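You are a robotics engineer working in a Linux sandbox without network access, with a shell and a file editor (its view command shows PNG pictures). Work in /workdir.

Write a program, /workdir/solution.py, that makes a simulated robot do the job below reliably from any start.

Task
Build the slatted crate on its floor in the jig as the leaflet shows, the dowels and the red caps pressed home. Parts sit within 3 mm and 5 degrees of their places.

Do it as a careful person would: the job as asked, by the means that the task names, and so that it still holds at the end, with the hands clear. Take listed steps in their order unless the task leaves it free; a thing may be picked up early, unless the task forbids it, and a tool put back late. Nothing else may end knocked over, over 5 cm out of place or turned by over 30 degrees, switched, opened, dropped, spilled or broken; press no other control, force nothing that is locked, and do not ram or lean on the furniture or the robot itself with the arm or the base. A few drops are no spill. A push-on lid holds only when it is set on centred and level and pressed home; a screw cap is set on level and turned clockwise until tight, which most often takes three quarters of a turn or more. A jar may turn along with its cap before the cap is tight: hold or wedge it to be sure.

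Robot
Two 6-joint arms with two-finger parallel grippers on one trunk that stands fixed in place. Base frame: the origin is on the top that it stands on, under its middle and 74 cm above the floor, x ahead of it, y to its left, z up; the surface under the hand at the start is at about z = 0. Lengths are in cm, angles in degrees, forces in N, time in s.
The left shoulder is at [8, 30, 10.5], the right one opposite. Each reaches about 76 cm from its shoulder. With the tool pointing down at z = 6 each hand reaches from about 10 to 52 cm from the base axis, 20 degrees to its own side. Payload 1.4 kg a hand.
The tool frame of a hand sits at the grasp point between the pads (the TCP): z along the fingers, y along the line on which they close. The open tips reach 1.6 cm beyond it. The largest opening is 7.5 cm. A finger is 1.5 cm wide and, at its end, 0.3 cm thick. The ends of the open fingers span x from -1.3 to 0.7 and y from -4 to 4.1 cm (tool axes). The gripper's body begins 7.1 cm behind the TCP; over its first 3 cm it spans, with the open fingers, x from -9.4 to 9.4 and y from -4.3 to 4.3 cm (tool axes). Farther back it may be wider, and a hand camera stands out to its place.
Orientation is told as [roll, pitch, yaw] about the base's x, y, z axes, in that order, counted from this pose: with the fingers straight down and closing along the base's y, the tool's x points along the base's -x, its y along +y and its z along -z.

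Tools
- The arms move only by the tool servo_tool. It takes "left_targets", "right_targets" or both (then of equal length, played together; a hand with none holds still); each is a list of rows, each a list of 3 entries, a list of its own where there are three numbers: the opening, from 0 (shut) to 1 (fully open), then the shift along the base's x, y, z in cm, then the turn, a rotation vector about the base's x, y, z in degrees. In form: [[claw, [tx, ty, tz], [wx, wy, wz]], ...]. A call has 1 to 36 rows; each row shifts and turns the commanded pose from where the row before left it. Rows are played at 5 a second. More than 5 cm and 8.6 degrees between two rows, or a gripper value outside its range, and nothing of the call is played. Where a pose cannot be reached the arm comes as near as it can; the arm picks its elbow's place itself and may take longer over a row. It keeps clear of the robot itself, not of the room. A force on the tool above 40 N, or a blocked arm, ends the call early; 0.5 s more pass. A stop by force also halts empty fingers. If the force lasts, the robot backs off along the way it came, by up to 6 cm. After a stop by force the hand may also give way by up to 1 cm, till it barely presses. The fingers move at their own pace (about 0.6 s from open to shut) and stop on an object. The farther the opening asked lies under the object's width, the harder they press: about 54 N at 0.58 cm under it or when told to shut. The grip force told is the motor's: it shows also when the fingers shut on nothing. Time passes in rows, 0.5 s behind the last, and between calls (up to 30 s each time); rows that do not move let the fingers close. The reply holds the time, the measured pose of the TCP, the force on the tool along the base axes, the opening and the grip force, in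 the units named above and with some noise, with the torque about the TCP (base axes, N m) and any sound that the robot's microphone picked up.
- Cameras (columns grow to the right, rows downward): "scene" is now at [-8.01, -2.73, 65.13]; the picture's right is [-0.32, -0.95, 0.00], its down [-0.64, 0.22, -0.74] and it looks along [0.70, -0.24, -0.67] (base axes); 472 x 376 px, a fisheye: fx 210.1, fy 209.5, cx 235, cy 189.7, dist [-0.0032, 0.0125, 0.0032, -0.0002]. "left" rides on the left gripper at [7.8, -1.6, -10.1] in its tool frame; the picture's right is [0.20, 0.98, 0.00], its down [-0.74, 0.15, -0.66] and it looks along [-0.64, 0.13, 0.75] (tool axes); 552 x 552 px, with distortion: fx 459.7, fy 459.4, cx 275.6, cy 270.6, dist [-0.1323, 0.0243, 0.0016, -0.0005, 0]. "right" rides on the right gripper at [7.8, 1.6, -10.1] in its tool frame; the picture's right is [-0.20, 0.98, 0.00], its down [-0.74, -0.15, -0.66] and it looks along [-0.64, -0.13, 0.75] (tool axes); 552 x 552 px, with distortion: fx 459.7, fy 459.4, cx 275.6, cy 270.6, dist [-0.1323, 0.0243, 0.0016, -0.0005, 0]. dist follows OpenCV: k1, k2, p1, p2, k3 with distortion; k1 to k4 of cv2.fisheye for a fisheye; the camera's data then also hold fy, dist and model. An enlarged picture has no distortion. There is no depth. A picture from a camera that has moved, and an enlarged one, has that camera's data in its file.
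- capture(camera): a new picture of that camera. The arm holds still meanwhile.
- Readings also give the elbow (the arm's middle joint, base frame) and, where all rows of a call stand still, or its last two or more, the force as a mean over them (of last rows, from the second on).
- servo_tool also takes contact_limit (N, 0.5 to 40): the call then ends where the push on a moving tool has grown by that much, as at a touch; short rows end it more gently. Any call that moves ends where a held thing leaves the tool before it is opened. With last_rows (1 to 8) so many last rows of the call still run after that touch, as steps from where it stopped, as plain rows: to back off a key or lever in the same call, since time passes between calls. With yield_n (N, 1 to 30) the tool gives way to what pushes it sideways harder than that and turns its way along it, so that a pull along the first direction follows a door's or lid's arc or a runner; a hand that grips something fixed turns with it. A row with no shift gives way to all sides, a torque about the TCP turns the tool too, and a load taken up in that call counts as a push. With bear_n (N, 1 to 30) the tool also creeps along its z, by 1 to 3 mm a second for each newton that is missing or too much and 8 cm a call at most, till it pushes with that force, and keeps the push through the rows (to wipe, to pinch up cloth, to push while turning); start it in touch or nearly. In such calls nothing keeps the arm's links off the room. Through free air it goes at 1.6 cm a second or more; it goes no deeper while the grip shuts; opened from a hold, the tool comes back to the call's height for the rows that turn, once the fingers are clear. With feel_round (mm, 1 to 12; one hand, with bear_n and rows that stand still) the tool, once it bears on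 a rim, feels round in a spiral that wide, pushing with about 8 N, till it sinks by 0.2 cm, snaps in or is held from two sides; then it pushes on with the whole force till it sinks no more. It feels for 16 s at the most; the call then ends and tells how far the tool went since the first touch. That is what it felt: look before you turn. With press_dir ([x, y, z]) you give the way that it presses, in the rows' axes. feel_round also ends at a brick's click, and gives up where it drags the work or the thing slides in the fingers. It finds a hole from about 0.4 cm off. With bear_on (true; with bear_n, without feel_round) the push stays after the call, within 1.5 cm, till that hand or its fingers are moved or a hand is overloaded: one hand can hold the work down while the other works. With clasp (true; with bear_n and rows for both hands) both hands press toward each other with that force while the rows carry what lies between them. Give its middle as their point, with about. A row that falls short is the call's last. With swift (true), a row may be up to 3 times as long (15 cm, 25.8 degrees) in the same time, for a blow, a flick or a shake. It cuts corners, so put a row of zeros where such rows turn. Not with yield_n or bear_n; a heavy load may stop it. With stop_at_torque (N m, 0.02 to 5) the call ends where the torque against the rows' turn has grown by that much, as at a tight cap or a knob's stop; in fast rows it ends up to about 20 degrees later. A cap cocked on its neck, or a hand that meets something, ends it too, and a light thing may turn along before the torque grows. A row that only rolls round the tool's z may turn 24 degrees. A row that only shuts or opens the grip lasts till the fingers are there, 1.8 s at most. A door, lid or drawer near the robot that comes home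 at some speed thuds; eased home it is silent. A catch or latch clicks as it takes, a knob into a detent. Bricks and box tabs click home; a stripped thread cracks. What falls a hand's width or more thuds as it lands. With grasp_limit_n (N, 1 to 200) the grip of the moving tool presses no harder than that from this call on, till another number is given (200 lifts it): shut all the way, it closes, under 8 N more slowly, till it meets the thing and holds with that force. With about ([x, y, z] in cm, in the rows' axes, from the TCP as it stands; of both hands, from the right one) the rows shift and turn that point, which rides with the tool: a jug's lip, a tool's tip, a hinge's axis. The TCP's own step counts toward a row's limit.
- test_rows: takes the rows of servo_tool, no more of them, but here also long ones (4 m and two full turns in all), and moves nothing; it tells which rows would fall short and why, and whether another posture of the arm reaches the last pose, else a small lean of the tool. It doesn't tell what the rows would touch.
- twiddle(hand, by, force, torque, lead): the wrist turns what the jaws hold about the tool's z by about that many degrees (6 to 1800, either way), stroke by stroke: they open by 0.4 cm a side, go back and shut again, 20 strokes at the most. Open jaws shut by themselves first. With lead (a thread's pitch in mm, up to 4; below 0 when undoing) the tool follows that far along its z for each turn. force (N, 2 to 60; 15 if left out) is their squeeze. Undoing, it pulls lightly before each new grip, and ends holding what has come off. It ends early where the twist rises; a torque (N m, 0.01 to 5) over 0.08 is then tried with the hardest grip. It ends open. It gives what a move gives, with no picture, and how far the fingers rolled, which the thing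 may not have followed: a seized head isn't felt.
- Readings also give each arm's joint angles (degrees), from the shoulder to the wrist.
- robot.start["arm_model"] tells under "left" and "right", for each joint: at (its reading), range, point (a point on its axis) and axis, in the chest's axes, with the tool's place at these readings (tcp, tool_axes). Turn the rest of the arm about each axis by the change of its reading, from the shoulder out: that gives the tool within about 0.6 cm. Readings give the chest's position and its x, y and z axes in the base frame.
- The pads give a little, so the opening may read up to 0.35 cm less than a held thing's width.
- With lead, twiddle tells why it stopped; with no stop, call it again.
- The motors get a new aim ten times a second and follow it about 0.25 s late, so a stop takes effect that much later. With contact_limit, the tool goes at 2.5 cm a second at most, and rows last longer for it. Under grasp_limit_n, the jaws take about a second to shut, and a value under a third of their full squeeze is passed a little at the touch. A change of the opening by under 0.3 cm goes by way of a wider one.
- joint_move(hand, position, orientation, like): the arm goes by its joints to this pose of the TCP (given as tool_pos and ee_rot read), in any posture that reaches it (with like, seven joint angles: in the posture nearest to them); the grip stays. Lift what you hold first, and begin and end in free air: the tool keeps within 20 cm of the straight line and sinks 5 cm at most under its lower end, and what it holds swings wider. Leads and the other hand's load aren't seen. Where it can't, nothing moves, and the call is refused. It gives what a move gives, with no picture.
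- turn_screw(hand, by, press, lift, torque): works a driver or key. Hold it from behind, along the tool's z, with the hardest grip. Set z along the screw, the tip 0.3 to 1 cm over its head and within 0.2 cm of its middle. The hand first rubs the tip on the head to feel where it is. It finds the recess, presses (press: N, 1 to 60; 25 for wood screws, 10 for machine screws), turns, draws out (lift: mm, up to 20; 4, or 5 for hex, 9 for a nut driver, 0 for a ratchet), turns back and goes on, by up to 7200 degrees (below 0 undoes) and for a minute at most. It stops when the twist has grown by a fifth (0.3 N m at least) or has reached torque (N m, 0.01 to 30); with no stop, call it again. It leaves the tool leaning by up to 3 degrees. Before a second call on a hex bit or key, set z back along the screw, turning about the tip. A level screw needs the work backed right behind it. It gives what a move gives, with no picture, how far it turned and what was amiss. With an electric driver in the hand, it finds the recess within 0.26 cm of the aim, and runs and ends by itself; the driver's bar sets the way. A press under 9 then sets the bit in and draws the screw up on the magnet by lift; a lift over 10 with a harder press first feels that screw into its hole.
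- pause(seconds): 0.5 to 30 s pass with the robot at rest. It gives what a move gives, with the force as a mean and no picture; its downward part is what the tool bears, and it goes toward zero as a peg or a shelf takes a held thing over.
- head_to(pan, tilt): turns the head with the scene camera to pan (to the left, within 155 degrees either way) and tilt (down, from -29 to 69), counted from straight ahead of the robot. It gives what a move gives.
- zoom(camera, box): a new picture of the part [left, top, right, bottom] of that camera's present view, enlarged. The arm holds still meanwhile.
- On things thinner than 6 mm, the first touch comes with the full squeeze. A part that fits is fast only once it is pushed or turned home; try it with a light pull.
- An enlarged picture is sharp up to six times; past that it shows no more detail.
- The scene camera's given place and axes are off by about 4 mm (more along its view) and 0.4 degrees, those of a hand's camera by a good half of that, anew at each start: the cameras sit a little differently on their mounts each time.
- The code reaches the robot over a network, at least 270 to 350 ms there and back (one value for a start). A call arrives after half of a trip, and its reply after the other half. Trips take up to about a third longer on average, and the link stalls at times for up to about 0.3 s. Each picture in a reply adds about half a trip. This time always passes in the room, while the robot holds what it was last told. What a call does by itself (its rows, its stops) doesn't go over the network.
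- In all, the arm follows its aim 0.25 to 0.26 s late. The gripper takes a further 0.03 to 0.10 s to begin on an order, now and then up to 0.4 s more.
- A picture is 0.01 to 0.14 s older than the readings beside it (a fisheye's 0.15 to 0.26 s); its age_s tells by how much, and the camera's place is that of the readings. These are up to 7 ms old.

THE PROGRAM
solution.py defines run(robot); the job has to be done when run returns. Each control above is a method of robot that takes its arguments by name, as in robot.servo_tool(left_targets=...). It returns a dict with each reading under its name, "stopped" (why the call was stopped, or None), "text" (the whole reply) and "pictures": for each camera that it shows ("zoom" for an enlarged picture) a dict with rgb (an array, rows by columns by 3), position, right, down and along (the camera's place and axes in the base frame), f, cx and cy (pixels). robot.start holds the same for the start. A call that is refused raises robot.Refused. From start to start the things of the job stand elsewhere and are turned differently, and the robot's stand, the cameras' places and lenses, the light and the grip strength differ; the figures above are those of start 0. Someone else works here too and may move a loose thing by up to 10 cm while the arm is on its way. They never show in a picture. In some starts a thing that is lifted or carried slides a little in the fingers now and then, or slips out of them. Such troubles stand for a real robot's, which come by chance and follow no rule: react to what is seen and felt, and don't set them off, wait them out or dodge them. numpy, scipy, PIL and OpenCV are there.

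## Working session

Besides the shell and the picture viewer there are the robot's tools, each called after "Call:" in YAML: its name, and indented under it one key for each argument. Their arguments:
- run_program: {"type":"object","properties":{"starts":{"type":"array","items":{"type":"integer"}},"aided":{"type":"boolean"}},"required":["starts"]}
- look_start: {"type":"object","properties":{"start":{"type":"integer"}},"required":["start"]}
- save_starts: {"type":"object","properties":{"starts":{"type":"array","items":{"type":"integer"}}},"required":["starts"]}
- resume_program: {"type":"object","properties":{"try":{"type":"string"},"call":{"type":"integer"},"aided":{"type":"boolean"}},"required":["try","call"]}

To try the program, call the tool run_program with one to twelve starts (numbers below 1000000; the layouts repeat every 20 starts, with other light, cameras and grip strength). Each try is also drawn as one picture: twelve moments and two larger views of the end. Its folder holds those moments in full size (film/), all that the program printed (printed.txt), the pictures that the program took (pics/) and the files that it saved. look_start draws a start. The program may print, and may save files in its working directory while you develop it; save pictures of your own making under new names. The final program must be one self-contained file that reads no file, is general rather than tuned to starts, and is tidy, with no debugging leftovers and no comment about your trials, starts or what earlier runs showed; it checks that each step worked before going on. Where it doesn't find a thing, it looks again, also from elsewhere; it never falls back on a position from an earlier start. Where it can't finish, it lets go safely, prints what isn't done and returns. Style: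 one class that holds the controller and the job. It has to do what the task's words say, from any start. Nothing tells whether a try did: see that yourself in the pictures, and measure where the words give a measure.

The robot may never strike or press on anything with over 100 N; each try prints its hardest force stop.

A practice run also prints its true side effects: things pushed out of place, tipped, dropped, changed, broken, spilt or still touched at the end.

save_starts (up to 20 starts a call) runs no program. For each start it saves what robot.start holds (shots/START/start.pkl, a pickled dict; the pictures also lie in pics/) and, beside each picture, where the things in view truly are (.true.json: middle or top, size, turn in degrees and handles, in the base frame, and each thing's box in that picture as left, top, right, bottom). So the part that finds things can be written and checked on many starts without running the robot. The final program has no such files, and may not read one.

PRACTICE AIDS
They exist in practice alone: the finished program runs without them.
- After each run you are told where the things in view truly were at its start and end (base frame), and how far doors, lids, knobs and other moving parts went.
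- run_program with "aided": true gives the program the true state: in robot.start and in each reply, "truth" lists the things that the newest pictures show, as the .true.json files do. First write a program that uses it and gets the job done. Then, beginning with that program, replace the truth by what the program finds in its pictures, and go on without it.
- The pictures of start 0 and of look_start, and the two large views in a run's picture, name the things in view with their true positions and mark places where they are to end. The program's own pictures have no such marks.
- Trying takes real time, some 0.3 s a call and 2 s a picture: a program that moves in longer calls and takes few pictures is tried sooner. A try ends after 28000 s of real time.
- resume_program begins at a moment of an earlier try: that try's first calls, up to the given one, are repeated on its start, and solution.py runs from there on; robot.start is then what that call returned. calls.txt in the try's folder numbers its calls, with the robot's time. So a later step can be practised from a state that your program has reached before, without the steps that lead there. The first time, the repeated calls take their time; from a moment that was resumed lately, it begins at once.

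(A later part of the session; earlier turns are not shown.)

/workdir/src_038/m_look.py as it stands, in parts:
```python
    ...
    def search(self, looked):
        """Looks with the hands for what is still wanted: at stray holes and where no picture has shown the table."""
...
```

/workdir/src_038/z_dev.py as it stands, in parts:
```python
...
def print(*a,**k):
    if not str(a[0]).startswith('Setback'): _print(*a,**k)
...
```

View /workdir/v/a.png

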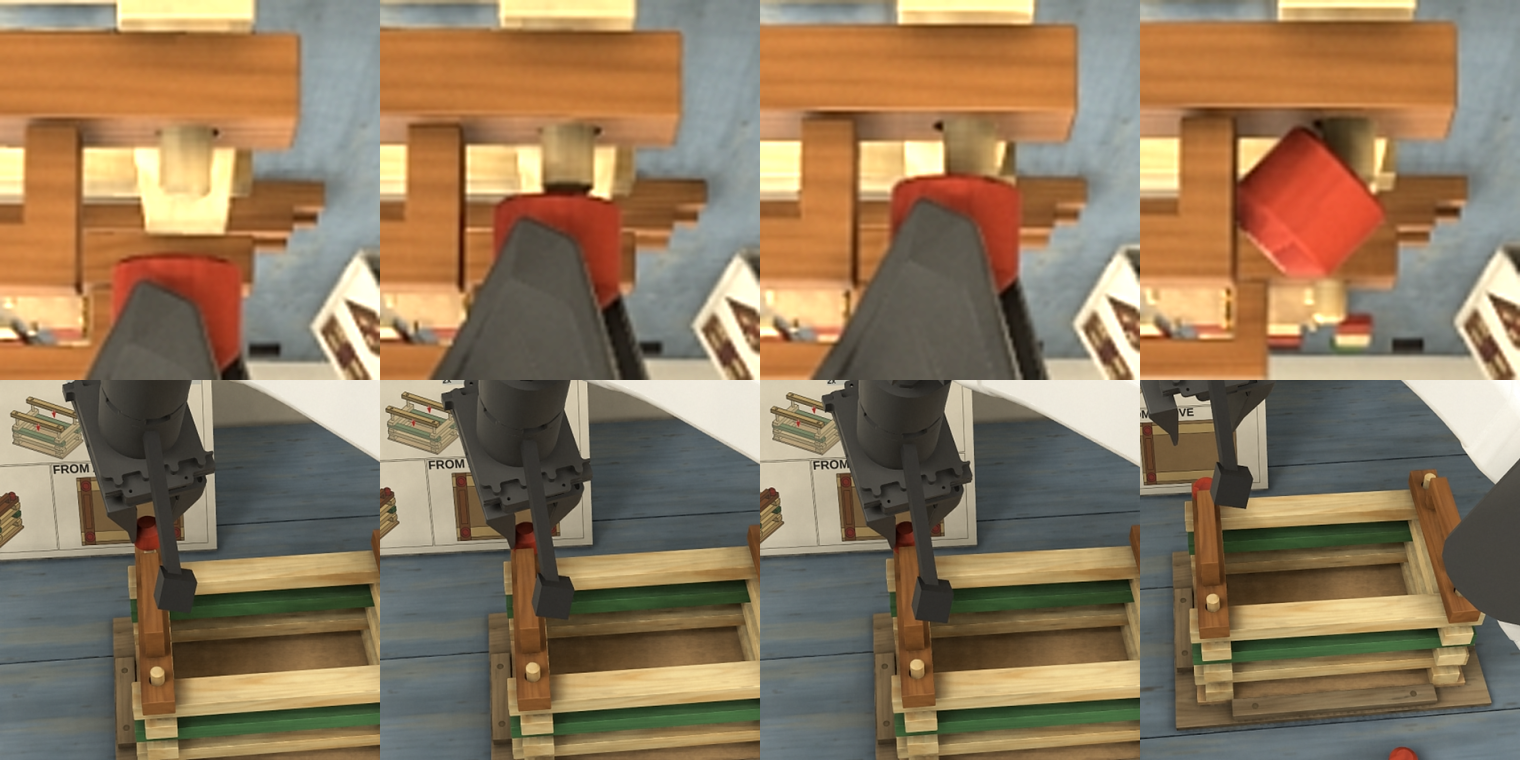

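```bash
cd /workdir; cat > c90.py <<'E'
import glob,re,collections
C=collections.Counter(); out=[]
for f in sorted(glob.glob('runs/0[23]*/log.txt')):
    if f[5:8]<'025': continue
    seq=[]; kind=''; L=open(f).read().replace('np.float64','').splitlines()
    for i,l in enumerate(L):
        m=re.search(r"fit \[\('(\w+)",l)
        if m: kind=m.group(1)
        m=re.search(r'feed \[(.*?)\] \[(.*)\]',l)
        if m: seq.append((float(m.group(1).split()[2]),float(m.group(2).split(',')[2]))); continue
        if seq and 'heard' not in l:
            nxt=[re.sub(r' +',' ',x)[:46] for x in L[i:i+14] if re.search('entered|press 12|SETBACK|let down|settled',x)][:2]
            C[kind,len(seq),seq[-1][0]<2.2]+=1
            if len(seq)>1 and (seq[-1][0]<2.2 or kind in('cap','dowel')) or 1.5<=seq[-1][0]<2.2: out.append(f"{f[5:8]}_{f[14:17]} {kind} {seq} {nxt}")
            seq=[]
print(sorted(C.items())); print(len(out)); print('\n'.join(o[:200] for o in out if ' cap ' in o or ' dowel ' in o))
E
python c90.py | head -50
```

```text
[(('cap', 1, False), 1), (('cap', 1, True), 166), (('cap', 2, False), 2), (('cap', 2, True), 5), (('cap', 3, False), 1), (('cap', 3, True), 1), (('dowel', 1, True), 164), (('dowel', 2, False), 1), (('dowel', 2, True), 31), (('dowel', 3, False), 1), (('dowel', 3, True), 2), (('green', 1, True), 176), (('green', 2, True), 7), (('green', 3, False), 1), (('green', 3, True), 1), (('handle', 1, False), 3), (('handle', 1, True), 170), (('handle', 2, True), 8), (('long', 1, True), 356), (('long', 2, True), 15), (('long', 3, True), 2), (('short', 1, True), 359), (('short', 2, True), 9), (('short', 3, True), 1)]
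98
027_500 dowel [(2.5, -0.3), (0.1, 3.1)] ['109 entered 0 [ 0.5 0.3 -4.7]', '111 press 12 False 0.68 [-0.4 -0.1 -2.4] [0.0,']
027_501 dowel [(1.9, -1.8), (-0.4, 4.2)] ['291 entered 2 [ 0.3 0.3 -4.7]']
027_501 dowel [(2.3, 0.6), (-0.3, -2.4)] ['349 entered 1 [ 0.9 0.5 -4.7]', '351 press 12 False 0.68 [-0.2 -0.7 -2.8] [1.2,']
027_503 dowel [(3.5, 2.4), (1.9, 4.6), (0.9, 2.8)] ['267 entered 0 [ 0.8 0.5 -4.9]']
027_503 dowel [(2.7, 0.5), (-0.4, 0.4)] ['340 entered 2 [ 0.5 0.5 -4.9]', '342 press 12 False 0.66 [ 0.1 -0.1 -2.2] [-2.4']
027_503 cap [(4.6, 4.3), (0.4, 1.1)] ['1087 entered 0 [ 0.1 0.5 -4.5]', '1089 press 12 False 0.25 [ 0.4 0.2 -3.7] [1.8,']
027_503 cap [(4.1, 7.7), (0.1, 3.1)] ['1225 entered 3 [ 0.9 0.4 -4.9]', '1243 press 12 False -0.14 [-0.3 -0.5 -1.2] [1.']
027_504 dowel [(2.6, 4.2), (-0.2, -1.0)] ['370 entered 3 [ 0.9 0.7 -4.2]', '372 press 12 False 0.73 [-0.3 -0.5 -3.3] [0.6,']
027_507 dowel [(1.8, 0.4), (-0.5, -1.8)] ['242 entered 1 [ 0.2 0. -4.6]']
027_510 dowel [(2.4, 0.6), (-1.0, 2.4)] ['152 entered 1 [ 0.9 -0.1 -5.3]', '154 press 12 False 0.61 [-0.1 -0.2 -1.8] [-4.4']
027_510 cap [(3.9, 4.5), (3.7, 7.4), (2.9, 11.7)] ['864 settled [-0.1 -0.3 -0.3]']
027_510 cap [(4.3, 5.6), (-1.3, -2.7)] ['874 entered 0 [ 0.7 0.4 -6.1]', '875 press 12 False 0.13 [-2.3 -0.6 -3.7] [-4.9']
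027_512 dowel [(3.0, 2.5), (-0.5, 0.2)] ['161 entered 0 [ 0.3 0.3 -5.4]']
030_601 dowel [(2.2, -1.6), (0.7, 2.8)] ['218 entered 2 [ 0.7 0.5 -3.6]']
030_601 dowel [(1.5, -2.9)] ['289 entered 1 [ 1. 0.7 -3.8]', '291 press 12 False 0.77 [-0.3 -0.2 -2.6] [-4.4']
030_603 dowel [(1.7, 1.5), (0.1, 1.7)] ['218 entered 2 [ 0.5 0.3 -4.8]', '220 press 12 False 0.67 [-0.9 -0.6 -2.8] [1.5,']
030_606 dowel [(2.8, 2.8), (-0.5, 4.1)] ['291 entered 1 [ 0.8 0.3 -5.5]']
030_608 dowel [(1.8, 1.5), (0.3, 1.8)] ['252 entered 1 [ 0.1 -0. -4.2]', '254 press 12 False 0.73 [-0. -0.1 -1. ] [-3.9,']
030_611 dowel [(2.1, 2.0), (0.5, 0.7)] ['129 entered 0 [ 0.2 0. -4. ]']
030_611 dowel [(2.2, 0.2), (1.0, 3.0)] ['198 entered 2 [ 0.9 0.9 -4.4]', '200 press 12 False 0.71 [-0.7 -0.5 -4.2] [2.7,']
030_612 dowel [(1.8, 0.2), (0.0, 3.7)] ['176 entered 0 [ 0.2 0.1 -4.8]']
030_612 cap [(1.8, 0.2), (-0.9, -4.7)] ['970 entered 0 [ 1.6 -0.9 -5.5]']
030_614 dowel [(1.8, 0.4), (0.6, -0.6)] ['311 entered 1 [ 0.4 0.2 -3.5]']
030_618 dowel [(2.1, 0.7), (0.5, 3.0)] ['114 entered 0 [ 0.2 -0. -3.4]']
034_701 dowel [(2.1, 1.8), (0.1, 3.4)] ['209 entered 2 [ 0.4 0.3 -4.3]']
034_701 dowel [(1.8, -1.8), (0.1, 3.1)] ['274 entered 1 [ 0.7 0.5 -4.4]', '276 press 12 False 0.71 [-0.2 -0.5 -3.8] [4.2,']
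034_703 dowel [(5.0, 3.1), (4.2, 5.2), (3.7, 6.1)] ['175 settled [-0. -0.3 -0.3]']
034_703 dowel [(2.0, 0.3), (1.0, 5.0)] ['181 entered 0 [-0. -0.1 -3.9]']
034_703 dowel [(1.5, 0.7), (0.0, -1.1)] ['282 entered 1 [ 0.8 0.2 -4.6]', '284 press 12 False 0.69 [-0.2 -0.1 -0.9] [-0.3']
034_703 cap [(1.6, -1.1), (0.2, 1.7)] ['1111 entered 1 [ 0.5 0.1 -4.8]', '1113 press 12 False 0.23 [-0.7 -0. -3.3] [-4.1']
034_706 dowel [(3.1, 1.6), (0.3, 3.5)] ['329 entered 3 [ 0.8 0.5 -4.2]', '331 press 12 False 0.73 [ 0.5 -0.3 -1.1] [-2.3']
034_707 dowel [(1.7, 2.5), (0.2, 6.3)] ['204 entered 2 [ 1. -0. -3.6]']
034_714 dowel [(1.7, -2.2), (-0.3, -1.4)] ['424 entered 3 [ 1. 0.6 -4.7]', '426 press 12 False 0.68 [ 0.9 -0.5 -3.8] [-2.9']
034_717 cap [(3.7, 8.5), (3.3, 14.4)] ['891 settled [0.5 0.1 0.1]']
036_800 dowel [(2.0, -0.6), (-0.7, 1.6)] ['110 entered 0 [ 0.7 0.3 -5. ]', '112 press 12 False 0.65 [ 0.6 -0.5 -2.9] [-5.2']
036_802 dowel [(4.1, 7.1), (3.3, 10.2)] ['123 settled [0. 0. 0.]']
036_802 dowel [(2.2, 2.2), (0.2, 1.4)] ['129 entered 0 [ 0.4 0.1 -4.9]', '131 press 12 False 0.65 [ 0.2 0.1 -2.3] [3.0, ']
036_803 dowel [(3.7, 3.1), (0.1, 0.0)] ['155 entered 0 [ 0.8 0.5 -4.7]']
036_803 cap [(4.6, 4.2), (4.2, 12.4)] ['1083 settled [0.3 0.3 0.1]']
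036_806 dowel [(2.3, -2.3), (0.1, -1.4)] ['271 entered 1 [-0.1 -0.2 -3.9]']
036_806 dowel [(2.0, -1.5), (-0.1, -0.5)] ['332 entered 3 [ 0.5 0.4 -3.9]', '334 press 12 False 0.76 [ 0.5 -0.4 -2.1] [0.2,']
036_811 dowel [(3.0, 1.7), (1.5, 3.2), (-0.7, 1.4)] ['132 entered 0 [ 0.6 0.2 -4.4]']
036_811 dowel [(1.5, -0.7)] ['205 entered 2 [ 0.4 0.5 -2.9]', '207 press 12 False 0.86 [-0.5 -0.8 -2.2] [-1.4']
036_811 cap [(3.9, 1.7), (2.5, -0.2), (-3.0, -4.3)] ['1054 entered 0 [ 0.8 -0.1 -7.5]', '1055 press 12 False -0.04 [-0.2 1. -2. ] [1.0,']
036_814 dowel [(1.6, -1.9), (0.2, -0.3)] ['276 entered 1 [ 0.1 -0. -3.8]']
036_814 dowel [(1.7, -0.4), (-0.8, 0.2)] ['344 entered 3 [ 0.4 0.2 -5.9]', '346 press 12 False 0.56 [ 0. -0.5 -2.6] [2.7, ']
037_816 dowel [(1.5, -0.9)] ['301 entered 0 [ 0.4 0.4 -2.8]', '303 press 12 False 0.87 [ 0.2 0.1 -2.5] [-0.4,']
037_817 dowel [(1.5, -0.1)] ['760 entered 0 [ 0.2 0.2 -3.2]', '762 press 12 False 0.83 [ 0.2 -0.4 -1.1] [0.7,']
```

```bash
cd /workdir; sed -i "s/^print(sorted.*/print('\\\\n'.join(o[:170] for o in out if not(' cap ' in o or ' dowel ' in o) and (o.split('] [')[0].count('(')>2 or float(o.split('] [')[0].split('(')[-1].split(',')[0])>=1.0)))/" c90.py; python c90.py | head -30; sed -n 110,209p src/l_move.py
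```

```text
027_500 long [(2.2, -4.7), (1.5, 0.2)] ['760 entered 3 [ 1.2 -1. -2.9]', '761 settled [ 0.4 -0. 0.5]']
027_501 short [(1.5, 1.7)] ['858 entered 1 [ 0.4 -1.1 -3.4]', '858 entered 3 [ 0.2 0.2 -10.2]']
027_507 handle [(1.5, 2.3)] ['839 entered 2 [ 0.3 -0.4 -3.3]', '839 entered 0 [ -0.4 -0.2 -15.7]']
027_509 green [(3.4, 1.2), (3.1, 2.8), (-1.0, 6.2)] ['571 entered 0 [ 0.1 1.7 -5. ]', '572 settled [-0.3 0.1 -0.1]']
030_619 short [(3.4, 5.0), (1.7, 8.0), (-0.5, 8.5)] ['426 entered 0 [ 3. 0.4 -0.4]', '432 settled [-0.1 0. 0.8]']
034_712 short [(1.5, 1.7)] ['527 entered 1 [-0.4 -0.5 -3.4]', '527 entered 3 [-0.3 -0.3 -8.4]']
034_713 long [(3.2, 4.2), (1.6, 2.9), (1.1, 11.6)] ['333 entered 0 [ 0.4 1.5 -1. ]', '339 settled [0.1 0.1 0.5]']
034_713 long [(2.5, 0.3), (2.1, 3.9), (1.6, 5.3)] ['360 entered 0 [-0.7 1.2 -1.3]', '366 settled [ 0.4 -0. 0.3]']
034_713 long [(2.8, 1.3), (1.4, 3.3)] ['374 entered 0 [ 1.2 2.3 -1.5]', '382 settled [0.1 0.3 0.4]']
034_713 long [(2.2, 4.2), (1.0, 4.5)] ['390 entered 0 [-0.8 3.5 -1.8]', '400 settled [ 0.7 -0.2 -0.2]']
034_713 long [(2.8, 4.1), (1.3, 6.0)] ['408 entered 0 [-1.4 2.1 -1.6]', '416 settled [ 0.3 0.1 -0.6]']
036_803 short [(1.5, -0.9)] ['471 entered 2 [-0.4 0.4 -3.4]', '472 settled [-0.4 -0. -0.5]']
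036_816 handle [(1.5, 2.5)] ['888 entered 3 [ 0.7 0.1 -3.3]', '888 entered 1 [ -0.5 0. -14.9]']
036_818 short [(1.5, -4.0)] ['624 entered 0 [ 1. -0.1 -2.4]', '630 settled [0.6 1. 3.2]']
036_818 handle [(1.5, 1.4)] ['842 entered 0 [-0.5 -1.2 -3.9]', '842 entered 2 [ -0.1 -0.4 -10. ]']
        steps = np.array([as_step(inverse(A) @ B) for A, B in zip(poses, poses[1:])])
        rows = np.maximum(size(steps[:, :3]) / 3.8, size(steps[:, 3:]) / (6.5 * DEG)) * (1.25 if arm.load else 1)
        passed = np.r_[0, np.cumsum(rows)]
        from_bend = np.abs(passed[1:, None] - rows[:, None] / 2 - passed[::30]).min(1)
        clock = np.r_[0, np.cumsum(rows / np.clip(np.sqrt(from_bend / 2), 0.12, 1))]
        ticks = np.linspace(0, clock[-1], int(clock[-1]) + 2)[1:]
        arm.opening = opening
        self.follow(arm, np.array([np.interp(ticks, clock, angles) for angles in path.T]).T)

    def park(self, arm):
        if not self.is_parked(arm):
            self.travel(arm, PARKED)

    def is_parked(self, arm):
        return size(self.true_joints(arm) - PARKED) < 8 * DEG

    def make_way(self, arm, postures):
        """Parks the other arm if it would be close to this one in any of these postures."""
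        other = self.arms[OTHER[arm.hand]]
        balls = arm_balls(other, body_poses(other, self.true_joints(other)))
        for q in postures:
            links = body_poses(arm, q)
            solid = [arm_solid(links), placed(gripper(arm.hand, FULL_GAP).solid, links[6])]
            solid += [placed(arm.load.shape.solid, links[6] @ arm.load.T)] if arm.load else []
            if clearance(np.concatenate(solid), balls) < 3:
                self.park(other)
                break

    # ------------------------------------------------------------ room to move

    def obstacles(self, *without):
        """Balls on everything that stands on the table, but for these things and what the hands hold."""
        standing = [thing for thing in self.things
                    if not any(thing is other for other in (*without, *(arm.load for arm in self.arms.values())))]
        parts = [carry_balls(self.where(thing), thing.shape.balls) for thing in standing]
        return np.concatenate(parts + [self.furniture, self.clutter])

    def room(self, arm, q, gap, balls, load=None):
        """The least clearance of an arm and its load; parts far from the fingertips count as bigger."""
        links = body_poses(arm, q)
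        tool, body = links[6], gripper(arm.hand, round(gap, 1))
        own = np.r_[own_balls(links), self.parked_balls[OTHER[arm.hand]]]
        offset = balls[:, :3] - carry(tool, (0, 0, -7))
        distance = np.sqrt(np.einsum("ij,ij->i", offset, offset)) - balls[:, 3]
        solid = placed(np.r_[body.solid[:6], grown(body.solid[6:], 0.3)], tool)
        gaps = [carry(tool, body.tips)[:, 2].min() + 0.2, carry(tool, body.bulges)[:, 2].min() - 0.4,
                clearance(solid, np.r_[own, balls[distance < 15]]),
                clearance(arm_solid(links)[2:], balls[(balls[:, 2] > 7.5) & (distance < 45)]) - 0.6]
        if load is not None:
            gaps += [carry(tool @ load.T, load.shape.hull)[:, 2].min() + 0.5,
                     clearance(placed(load.shape.solid, tool @ load.T), np.r_[own, balls[distance < 26]])]
        return min(gaps)

    def posture(self, arm, T, gaps, balls, margin=0.3, load=None):
        """The joint angles for a tool pose, if it is in reach and clear with the fingers at each of these gaps."""
        q = joints_for(arm, T)
        if q is None or joint_room(arm, q) < 2.5 * DEG or any(self.room(arm, q, g, balls, load) < margin for g in gaps):
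            return None
        return q

    def route(self, arm, goal, gap, margin, guesses):
        """Joint angles to pass through on the shortest clear way; near its ends less room will do."""
        other = self.arms[OTHER[arm.hand]]
        balls = arm_balls(other, body_poses(other, self.true_joints(other))) + [0, 0, 0, 1]
        balls, start = np.r_[self.obstacles(), balls], self.true_joints(arm)
        ends = [(q, self.room(arm, q, gap, balls, arm.load) - 0.2) for q in (start, goal)]

        def spare_room(q):
            wanted = min([margin] + [room + 0.07 * size((q - end) * JOINT_REACH) for end, room in ends])
            return self.room(arm, q, gap, balls, arm.load) - wanted

        def clear(a, b):
            length, gone = size((b - a) * JOINT_REACH), 0.0
            while gone < length:
                spare = spare_room(a + (b - a) * gone / length)
                if spare < 0:
                    return False
                gone += 0.7 + 0.7 * min(spare, 3)
            return True

        mix = self.chance.uniform(-0.2, 1.2, (guesses, 1)).clip(0, 1)
        guessed = start + mix * (goal - start) + self.chance.normal((0, -12, -10, 5, 0, 0), 14, (guesses, 6)) * DEG
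        between = within_stops(arm, np.r_[start + DETOURS, goal + DETOURS, guessed], 3 * DEG)
        nodes = np.array([start, goal] + [q for q in between if spare_room(q) > 0])
        lengths, checked = size((nodes[:, None] - nodes) * JOINT_REACH) + 8, set()
        while True:
            distance, onward = dijkstra(lengths, indices=1, return_predecessors=True)
            if np.isinf(distance[0]):
                return None
            way = [0]
            while way[-1] != 1:
                way.append(onward[way[-1]])
            for a, b in zip(way, way[1:]):
                if (a, b) not in checked and not clear(nodes[a], nodes[b]):
                    lengths[a, b] = lengths[b, a] = 0
                    break
                checked.add((a, b))
            else:
                return nodes[way]
```

```bash
cd /workdir; cat src/c_vis.py | sed -n 60,163p; cat src/z_dev.py
```

```text
    if 0 not in view.cache:
        gx, gy = (cv2.Sobel(tones_of(view), -1, *order) / 4 for order in ((1, 0), (0, 1)))
        field = np.dstack([(gx * gx - gy * gy).sum(2), 2 * (gx * gy).sum(2)])
        view.cache[0] = unit(field) * edge_worth(np.sqrt(size(field)), tones_of(view)[..., 0])[..., None] ** 2
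    if blur not in view.cache:
        view.cache[blur] = cv2.GaussianBlur(view.cache[0], (0, 0), blur) * (math.hypot(blur, 1.5) / 1.5)
    return view.cache[blur]


def linearise(view, Y, marks):
    """Pixels of the marks at pose Y, their edges' normals, and their motion per step of Y."""
    R = Y[:3, :3]
    rays = carry(Y, marks[:, :3])
    uv = pixels(view, rays + 0.01 * np.r_[[[0, 0, 0]], R.T][:, None])
    slide = (uv[1:] - uv[0]).transpose(1, 2, 0) / 0.01
    along = unit(np.einsum("nij,nj->ni", slide, marks[:, 3:6]))
    return uv[0], along[:, ::-1] * [1, -1], np.concatenate([slide, np.cross(marks[:, None, :3], slide)], 2)


def nearest_edges(view, uv, normals, spread):
    """For each mark the offset of the likeliest edge along its normal, and that edge's worth."""
    offsets = np.arange(-2.5 * spread - 2, 2.5 * spread + 2.1, 0.5)
    lines = uv[:, None] + offsets[:, None] * normals[:, None]
    along = (normals[:, ::-1] * [1.2, -1.2])[:, None]
    tones = (sample(tones_of(view), lines + along) + sample(tones_of(view), lines - along)) / 2
    steps = size(tones[:, 4:] - tones[:, :-4])
    before, here, after = steps[:, :-2], steps[:, 1:-1], steps[:, 2:]
    worth = edge_worth(here, tones[:, 3:-3, 0]) * ((here >= before) & (here > after))
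    offsets = offsets[3:-3]
    best = np.arange(len(uv)), (worth * np.exp(-0.5 * (offsets / spread) ** 2)).argmax(1)
    bend = np.maximum(2 * here[best] - before[best] - after[best], 1e-3)
    return offsets[best[1]] + np.clip((after[best] - before[best]) / bend, -1, 1) / 4, worth[best]


def refine(view, Y, prior, marks, step, spreads):
    """Pulls the marks onto the picture's edges, from the pose Y plus a step."""
    line = marks[:, 6].astype(int)
    for spread in spreads:
        uv, normals, motion = linearise(view, Y @ small(step), marks)
        offset, worth = nearest_edges(view, uv, normals, spread)
        worth = worth * in_frame(view, uv)
        rows = np.einsum("ni,nij->nj", normals, motion)
        target = offset + rows @ step
        shared = 0.3 ** 2 + (0.012 * size(rows[:, :3])) ** 2
        trust = worth / (0.4 ** 2 + shared * np.bincount(line, worth)[line] / 2)
        for scale in (spread, spread * 0.6):
            agree = 1 / (1 + ((target - rows @ step) / scale) ** 2) ** 2
            weighted = rows.T * trust * agree
            step = np.linalg.solve(weighted @ rows + prior, weighted @ target)
    hits = worth * np.exp(-0.5 * ((target - rows @ step) / 0.9) ** 2)
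    root = np.sqrt(trust * agree)
    return Record(step=step, rows=rows * root[:, None], target=target * root, hits=hits, marks=marks,
                  support=hits.mean(), surprise=step @ prior @ step)


def fit_outline(view, Y, covariance, marks_at):
    """Fits an outline whose pose in the camera's frame is about Y. None if too little of it shows."""
    marks = marks_at(Y)
    if len(marks) < 12:
        return None
    covariance = covariance + 1e-9 * np.eye(6)
    prior = np.linalg.inv(covariance)
    uv, normals, motion = linearise(view, Y, marks)
    rows = np.einsum("ni,nij->nj", normals, motion)
    doubt = math.sqrt(((rows @ covariance) * rows).sum(1).max())
    blur = int(np.clip(round(doubt / 5), 1, 7))
    starts = [np.zeros(6)]
    if doubt > 1.5:
        draws = np.random.default_rng(0).normal(0, 1.3, (int(np.clip(150 * doubt, 400, 4000)), 6))
        steps = draws @ np.linalg.cholesky(covariance).T
        some = slice(None, None, len(marks) // 100 + 1)
        facing = np.c_[normals[some, 0] ** 2 - normals[some, 1] ** 2, 2 * normals[some].prod(1)]
        spots = uv[some] + (steps @ motion[some].reshape(-1, 6).T).reshape(len(steps), -1, 2)
        score = np.clip((sample(edge_field(view, blur), spots) * facing).sum(2), 0, 1).mean(1)
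        moves = steps @ rows[some].T
        for _ in range(3 if doubt < 6 else 7):
            best = score.argmax()
            starts.append(steps[best])
            score[np.abs(moves - moves[best]).max(1) < 2 + 2 * blur] = -1
    spreads = [s for s in (10, 6, 3.5) if s < 2.5 * blur] + [2, 1.3]
    fit = max((refine(view, Y, prior, marks, start, spreads) for start in starts),
              key=lambda fit: fit.support - 0.008 * fit.surprise)
    marks = marks_at(Y @ small(fit.step)) if doubt > 1.5 else marks
    return refine(view, Y, prior, marks, fit.step, [1.3, 1.3]) if len(marks) >= 12 else None


def ends_agree(shape, fit):
    """False if a bar's fit rests on its sides alone while one of its ends should be in view."""
    crosswise = np.abs(fit.marks[:, 3]) < 0.8
    ends = [fit.hits[crosswise & (end * fit.marks[:, 0] > shape.reach - 1)] for end in (1, -1)]
    return not shape.reach or all(len(hits) < 14 or hits.mean() > 0.2 for hits in ends)


def best_support(sightings):
    """How well the best of some pictures shows a thing; fully if none can tell."""
    return max((fit.support if fit else 0.0 for fit in sightings if fit is not None), default=1.0)


def shown_marks(view, Y, lines, screen):
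    """Point, direction and line number of each mark that is in the picture and not behind the screen."""
    marks = np.concatenate([np.c_[line, np.full(len(line), k)] for k, line in enumerate(lines)])
    marks = marks[in_frame(view, pixels(view, carry(Y, marks[:, :3])))]
    return marks[~hidden(screen, np.zeros(3), carry(Y, marks[:, :3]))]



import pickle, time, traceback, os, sys
KIND={'long drilled slat':'long','short drilled slat':'short','green slat':'green','crate handle':'handle','corner dowel':'dowel','dowel cap':'cap'}
RESUME=None
STOP_AFTER=99
TIME_CAP=3000
_print=print
def print(*a,**k):
    if not str(a[0]).startswith('Setback'): _print(*a,**k)
class Dev(CrateBuilder):
    def __init__(self,robot,out='log.txt'):
        self.n=0; self.log=[]; self.moves=[]; self.views=[]; self.out=open(out,'w') if isinstance(out,str) else out; self.t0=time.time(); self.truth=None; self.npic=0
        self.log.append((0,'start',{},self.strip(robot.start),None)); self.robot=robot
        if not RESUME: super().__init__(robot)
    def strip(self,r):
        r=dict(r); r['pictures']={c:{k:v for k,v in p.items() if k!='rgb'} for c,p in r.get('pictures',{}).items()}; return r
    def say(self,*a):
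        with np.printoptions(precision=1,suppress=True,linewidth=220): print(self.n,*a,file=self.out); self.out.flush()
    def ask(self,control,**kw):
        r=super().ask(control,**kw); self.n+=1; self.log.append((self.n,control,kw,self.strip(r),None)); self.npic+=len(r.get('pictures',{}))
        if r.get('pictures'): self.truth=r.get('truth')
        if r.get('time_s',0)-self.log[0][3]['time_s']>TIME_CAP: raise KeyboardInterrupt
        extra=[l for l in r['text'].split('\n') if l and not l.startswith(('left_','right_','time_s','chest','head pan','left joints allow','right joints allow','taken','stops so far')) and 'times; it has' not in l]
        if extra: self.say('   !',extra)
        return r
    def adopt(self,picture,camera):
        v=super().adopt(picture,camera); v.n=self.n; v.truth=self.truth; v.name=camera.parent.hand or 'scene'; self.views.append((self.n,self.npic-1,v.name,v.fits)); return v
    def errors(self,truth):
        o=[]; E={}
        for t in self.things:
            c=carry(self.where(t),(t.shape.hull.min(0)+t.shape.hull.max(0))/2); C=[c-x['centre'] for x in truth or [] if KIND.get(x['name'])==t.shape.name]
            if C and size(min(C,key=size))<2.5: E[id(t)]=(t,min(C,key=size))
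        return E
    def study(self,view,*done):
        super().study(view,*done); E=self.errors(view.truth); ix={id(t):i for i,t in enumerate(self.things)}
        self.say('    v',view.n,view.name[0],' '.join(f"{t.shape.name[0]}{ix.get(id(t),'?')}:{f.support*100:.0f}"+(f"/{f.surprise:.0f}" if f.surprise>8 else '')+('' if s else f'X{len(f.marks)}') for t,Y,f,s in view.fits),'|',' '.join(f"{t.shape.name[0]}{ix[id(t)]}{np.round(e*10).astype(int).tolist()}".replace(' ','') for t,e in E.values() if t.parent is not None and (t.parent.hand or not t.shape.reach)))
        return view
    def snapshot(self):
        d={k:v for k,v in self.__dict__.items() if k not in('robot','out','log','moves','views','t0','n','npic','truth','survey')}
        d['reading']=self.strip(self.reading); d['cache']={}; d['chart']=None; d['album']=[]
        w=self.head.wide_view; self.head.wide_view=Record(**{**w.__dict__,'rgb':np.zeros(w.rgb.shape[:2]+(0,)),'cache':{}})
        S=[t.shape for t in self.things]
        for t in self.things: t.shape=t.shape.name
        s=pickle.dumps(d); self.head.wide_view=w
        for t,x in zip(self.things,S): t.shape=x
        return s
    def restore(self,s):
        d=pickle.loads(s); self.__dict__.update(d)
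        for t in self.things: t.shape=SHAPES[t.shape]
        for a in self.arms.values(): a.__dict__.setdefault('doubts',0)
        for t in self.things: t.__dict__.setdefault('sightings',0)
        if self.furniture[0,3]==1.1: self.furniture=np.r_[stand_balls(),self.furniture[186:]]
        if np.allclose(self.furniture[0],[3.3,21,0,1]): self.furniture=np.r_[stand_balls(),self.furniture[574:]]
        self.parked_balls={hand:own_balls(link_poses(arm.told,PARKED)) for hand,arm in self.arms.items()}
        if self.todo and isinstance(self.todo[0],tuple):
            for a in self.arms.values(): a.told.offset=0; a.offset=self.true_joints(a)-a.q; a.__dict__.setdefault('shunned',[]); a.__dict__.setdefault('width',0)
            self.lost=[]; self.snapped=False; self.attempt=None; P=leaflet(); n=20-len(self.todo); self.todo=P[n:]
            for t in self.things: t.sockets={}; t.place=None
            for p in P[:n]: self.assign(p,min((t for t in self.things if t.shape.name==p.kind),key=lambda t:np.abs(self.off_seat(p,t)).max()))
    def save(self):
        pickle.dump(self.log,open('log.pkl','wb')); pickle.dump(self.moves,open('moves.pkl','wb'))
        pickle.dump([(n,k,c,[(t.shape.name,Y@small(f.step),f.marks[:,:3].astype(np.float32),f.hits.astype(np.float16),s,Y) for t,Y,f,s in F]) for n,k,c,F in self.views],open('views.pkl','wb'))
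    def setback(self,e):
        self.say('SETBACK',e,'@',' '.join(x.name for x in traceback.extract_tb(e.__traceback__)[1:] if x.name!='g')); self.checkpoint(); self.save()
    def checkpoint(self):
        open(f'state{self.n}.pkl','wb').write(self.snapshot())
def _wrap(name,fmt=None,cp=False):
    f=getattr(CrateBuilder,name)
    def g(self,*a,**k):
        if cp:
            self.checkpoint()
            if name!='rake' and 20-len(self.todo)>=STOP_AFTER: raise KeyboardInterrupt
        if fmt: self.say(name,*fmt(self,*a))
        t=time.time(); r=f(self,*a,**k)
        if not fmt and time.time()-t>4: self.say('   slow',name,round(time.time()-t))
        return r
    g.__name__=name; setattr(Dev,name,g)
for _n in ('fit','leaning_places'): _wrap(_n,lambda s,*a:([(p.kind,p.sockets,round(p.level,1)) for p in a],'=== t',s.reading['time_s'],'real',round(time.time()-s.t0)),True)
_wrap('pick',lambda s,p,*a:(p.arm.hand,p.thing.shape.name,s.where(p.thing)[:3,3],'cost',round(p.cost,1),'gap',p.gap,'at',(inverse(s.where(p.thing))@p.grasp)[:3,3],'pitch/roll',np.degrees(np.arcsin(-p.grasp[2,:2])),'q',np.round(joints_for(p.arm,p.grasp)/DEG)))
for _n in ('set_down','insert'): _wrap(_n,lambda s,a,*r:(a.hand,))
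_wrap('rake',lambda s,c,g,p:(len(g),'t',s.reading['time_s']),True)
_wrap('locate',lambda s,k,T,r:(k,T[:3,3]))
for _n in ('route','plan_rake','plan_fetch','viewpoint','guess_poses','enter_best'): _wrap(_n)
def run(robot):
    d=Dev(robot); msg='done'
    try:
        if RESUME:
            import base64,zlib; d.restore(zlib.decompress(base64.b64decode(RESUME))); d.survey=lambda:None; d.build()
        else: d.build()
    except BaseException as e: d.say(traceback.format_exc()); msg='FAIL '+repr(e)
    finally: d.save()
    print(msg,'calls',d.n,'pics',d.npic,'real',round(time.time()-d.t0),'cpu',round(time.process_time()),'left',len(getattr(d,'todo',[])))
```

```bash
cd /workdir; cat runs/03[0-6]_*/log.txt | sed 's/np.float64//g' | awk '/ fit \[/{k=($0~/dowel/)?"dowel":($0~/cap/)?"cap":""; s=0} /heard:.*snap/{s=1} / home /{if(k!=""){x=$0; sub(/\].*/,"",x); sub(/.*\[/,"",x); gsub(/[(),]/," ",x); n=split(x,a," "); m=-1; for(i=1;i<=n;i++) if(a[i]!="None" && a[i]+0>m) m=a[i]+0; printf "%s %s %.1f\n", k, s, m}}' | sort | uniq -c | tr '\n' ';'; grep -n -A22 "^def poses_along" src/d_map.py;  grep -n -A14 "^def tidied" src/d_map.py; grep -n -A22 "^def likely_axes" src/d_map.py; cat ed.py
```

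```text
      2 cap 0 0.7;      9 cap 0 0.8;      9 cap 1 -1.0;      6 cap 1 0.0;     22 cap 1 0.4;     44 cap 1 0.5;     23 cap 1 0.6;     14 cap 1 0.7;      7 cap 1 0.8;      2 dowel 0 0.5;      3 dowel 0 0.6;     17 dowel 0 0.7;     21 dowel 0 0.8;      1 dowel 1 0.4;      1 dowel 1 0.5;      7 dowel 1 0.6;     68 dowel 1 0.7;     65 dowel 1 0.8;277:def poses_along(shape, middle, axis):
278-    """The ways in which a part may lie with its length along this axis."""
279-    slope = hinge(2, heading(axis), middle) @ hinge(1, -math.asin(axis[2]))
280-    if shape.name == "cap":
281-        ways = [hinge(2, k * 45 * DEG, middle) @ hinge(1, 90 * DEG) for k in range(8)]
282-        return [T @ pose(p=-0.9 * EZ) for T in [pose(p=middle), hinge(0, math.pi, middle)] + ways]
283-    if shape.name == "dowel":
284-        return [slope @ hinge(1, 90 * DEG) @ pose(p=-DOWEL_LENGTH / 2 * EZ)]
285-    rolls = (0, -30, 30, -65, 65, -95, 95) if shape.name == "handle" else (0, -30, 30, -60, 60, 90)
286-    return [slope @ hinge(0, roll * DEG) for roll in rolls]
287-
288-
289-def tidied(shape, T):
290-    """Of the poses in which a part looks the same, the most upright one; flat on the table if it is nearly so."""
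291-    if T[2, 2] < 0 and shape.name not in ("handle", "cap"):
292-        T = turned_over(shape, T)
293-    if not shape.reach:
294-        T = T @ hinge(2, heading(T[2, :2]))
295-    up = max((*T[:3, :3].T, *-T[:3, :3].T), key=lambda axis: axis[2])
296-    flat = pose(turn(np.cross(up, EZ)) @ T[:3, :3], T[:3, 3])
297-    flat = shifted(flat, -carry(flat, shape.hull)[:, 2].min() * EZ)
298-    return flat if np.abs(carry(flat - T, shape.hull)).max() < 0.35 else T
299-
289:def tidied(shape, T):
290-    """Of the poses in which a part looks the same, the most upright one; flat on the table if it is nearly so."""
291-    if T[2, 2] < 0 and shape.name not in ("handle", "cap"):
292-        T = turned_over(shape, T)
293-    if not shape.reach:
294-        T = T @ hinge(2, heading(T[2, :2]))
295-    up = max((*T[:3, :3].T, *-T[:3, :3].T), key=lambda axis: axis[2])
296-    flat = pose(turn(np.cross(up, EZ)) @ T[:3, :3], T[:3, 3])
297-    flat = shifted(flat, -carry(flat, shape.hull)[:, 2].min() * EZ)
298-    return flat if np.abs(carry(flat - T, shape.hull)).max() < 0.35 else T
299-
248:def likely_axes(votes, shape):
249-    """The middles and directions, in a grid of half centimetres, of the rods that gather most votes."""
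250-    chance, cells = np.random.default_rng(0), np.argwhere(votes > 0.45 * max(votes.max(), 1))
251-    if len(cells) < 2:
252-        return []
253-    span = np.ptp(shape.hull, axis=0).max()
254-    rod = np.linspace(1 - span, span - 1, round(span) + 1)[:, None]
255-    first, second = cells[chance.integers(len(cells), size=(2, 6000))] + chance.uniform(-0.5, 0.5, (2, 6000, 3))
256-    middles, axes = (first + second) / 2, unit(first - second)
257-    smooth = ndimage.gaussian_filter(votes, 0.4 * np.ptp(shape.hull[:, 1]), mode="nearest")
258-
259-    def gathered(middles, axes):
260-        points = middles[:, None] + rod * axes[:, None]
261-        return ndimage.map_coordinates(smooth, points.T, order=1, mode="grid-constant", cval=-2).mean(0)
262-
263-    scores, found = gathered(middles, axes), []
264-    for _ in range(3):
265-        middle, axis = middles[scores.argmax()], axes[scores.argmax()]
266-        for step in (3, 2, 1, 0.5):
267-            near = middle + chance.normal(0, step / 2, (400, 3)) + chance.normal(0, step, (400, 1)) * axis
268-            turned = unit(axis + chance.normal(0, step / 2 / span, (400, 3)))
269-            near[0], turned[0] = middle, axis
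270-            best = gathered(near, turned).argmax()
def sub(p,a,b):
    import glob
    p=glob.glob('/workdir/src/'+p+'*')[0]; s=open(p).read(); assert s.count(a)==1,(p,a,s.count(a)); open(p,'w').write(s.replace(a,b))
def put(p,name,text):
    """replace a function or method by name"""
    import glob,re
    p=glob.glob('/workdir/src/'+p+'*')[0]; L=open(p).read().split('\n')
    i=[k for k,l in enumerate(L) if re.match(r'(    )?def '+name+r'\(',l)]; assert len(i)==1,(name,i); i=i[0]
    ind=len(L[i])-len(L[i].lstrip()); j=i+1
    while j<len(L) and (not L[j].strip() or len(L[j])-len(L[j].lstrip())>ind): j+=1
    k=j
    while not L[k-1].strip(): k-=1
    L[i:(k if text else j)]=text.strip('\n').split('\n') if text else []
    open(p,'w').write('\n'.join(L))
```

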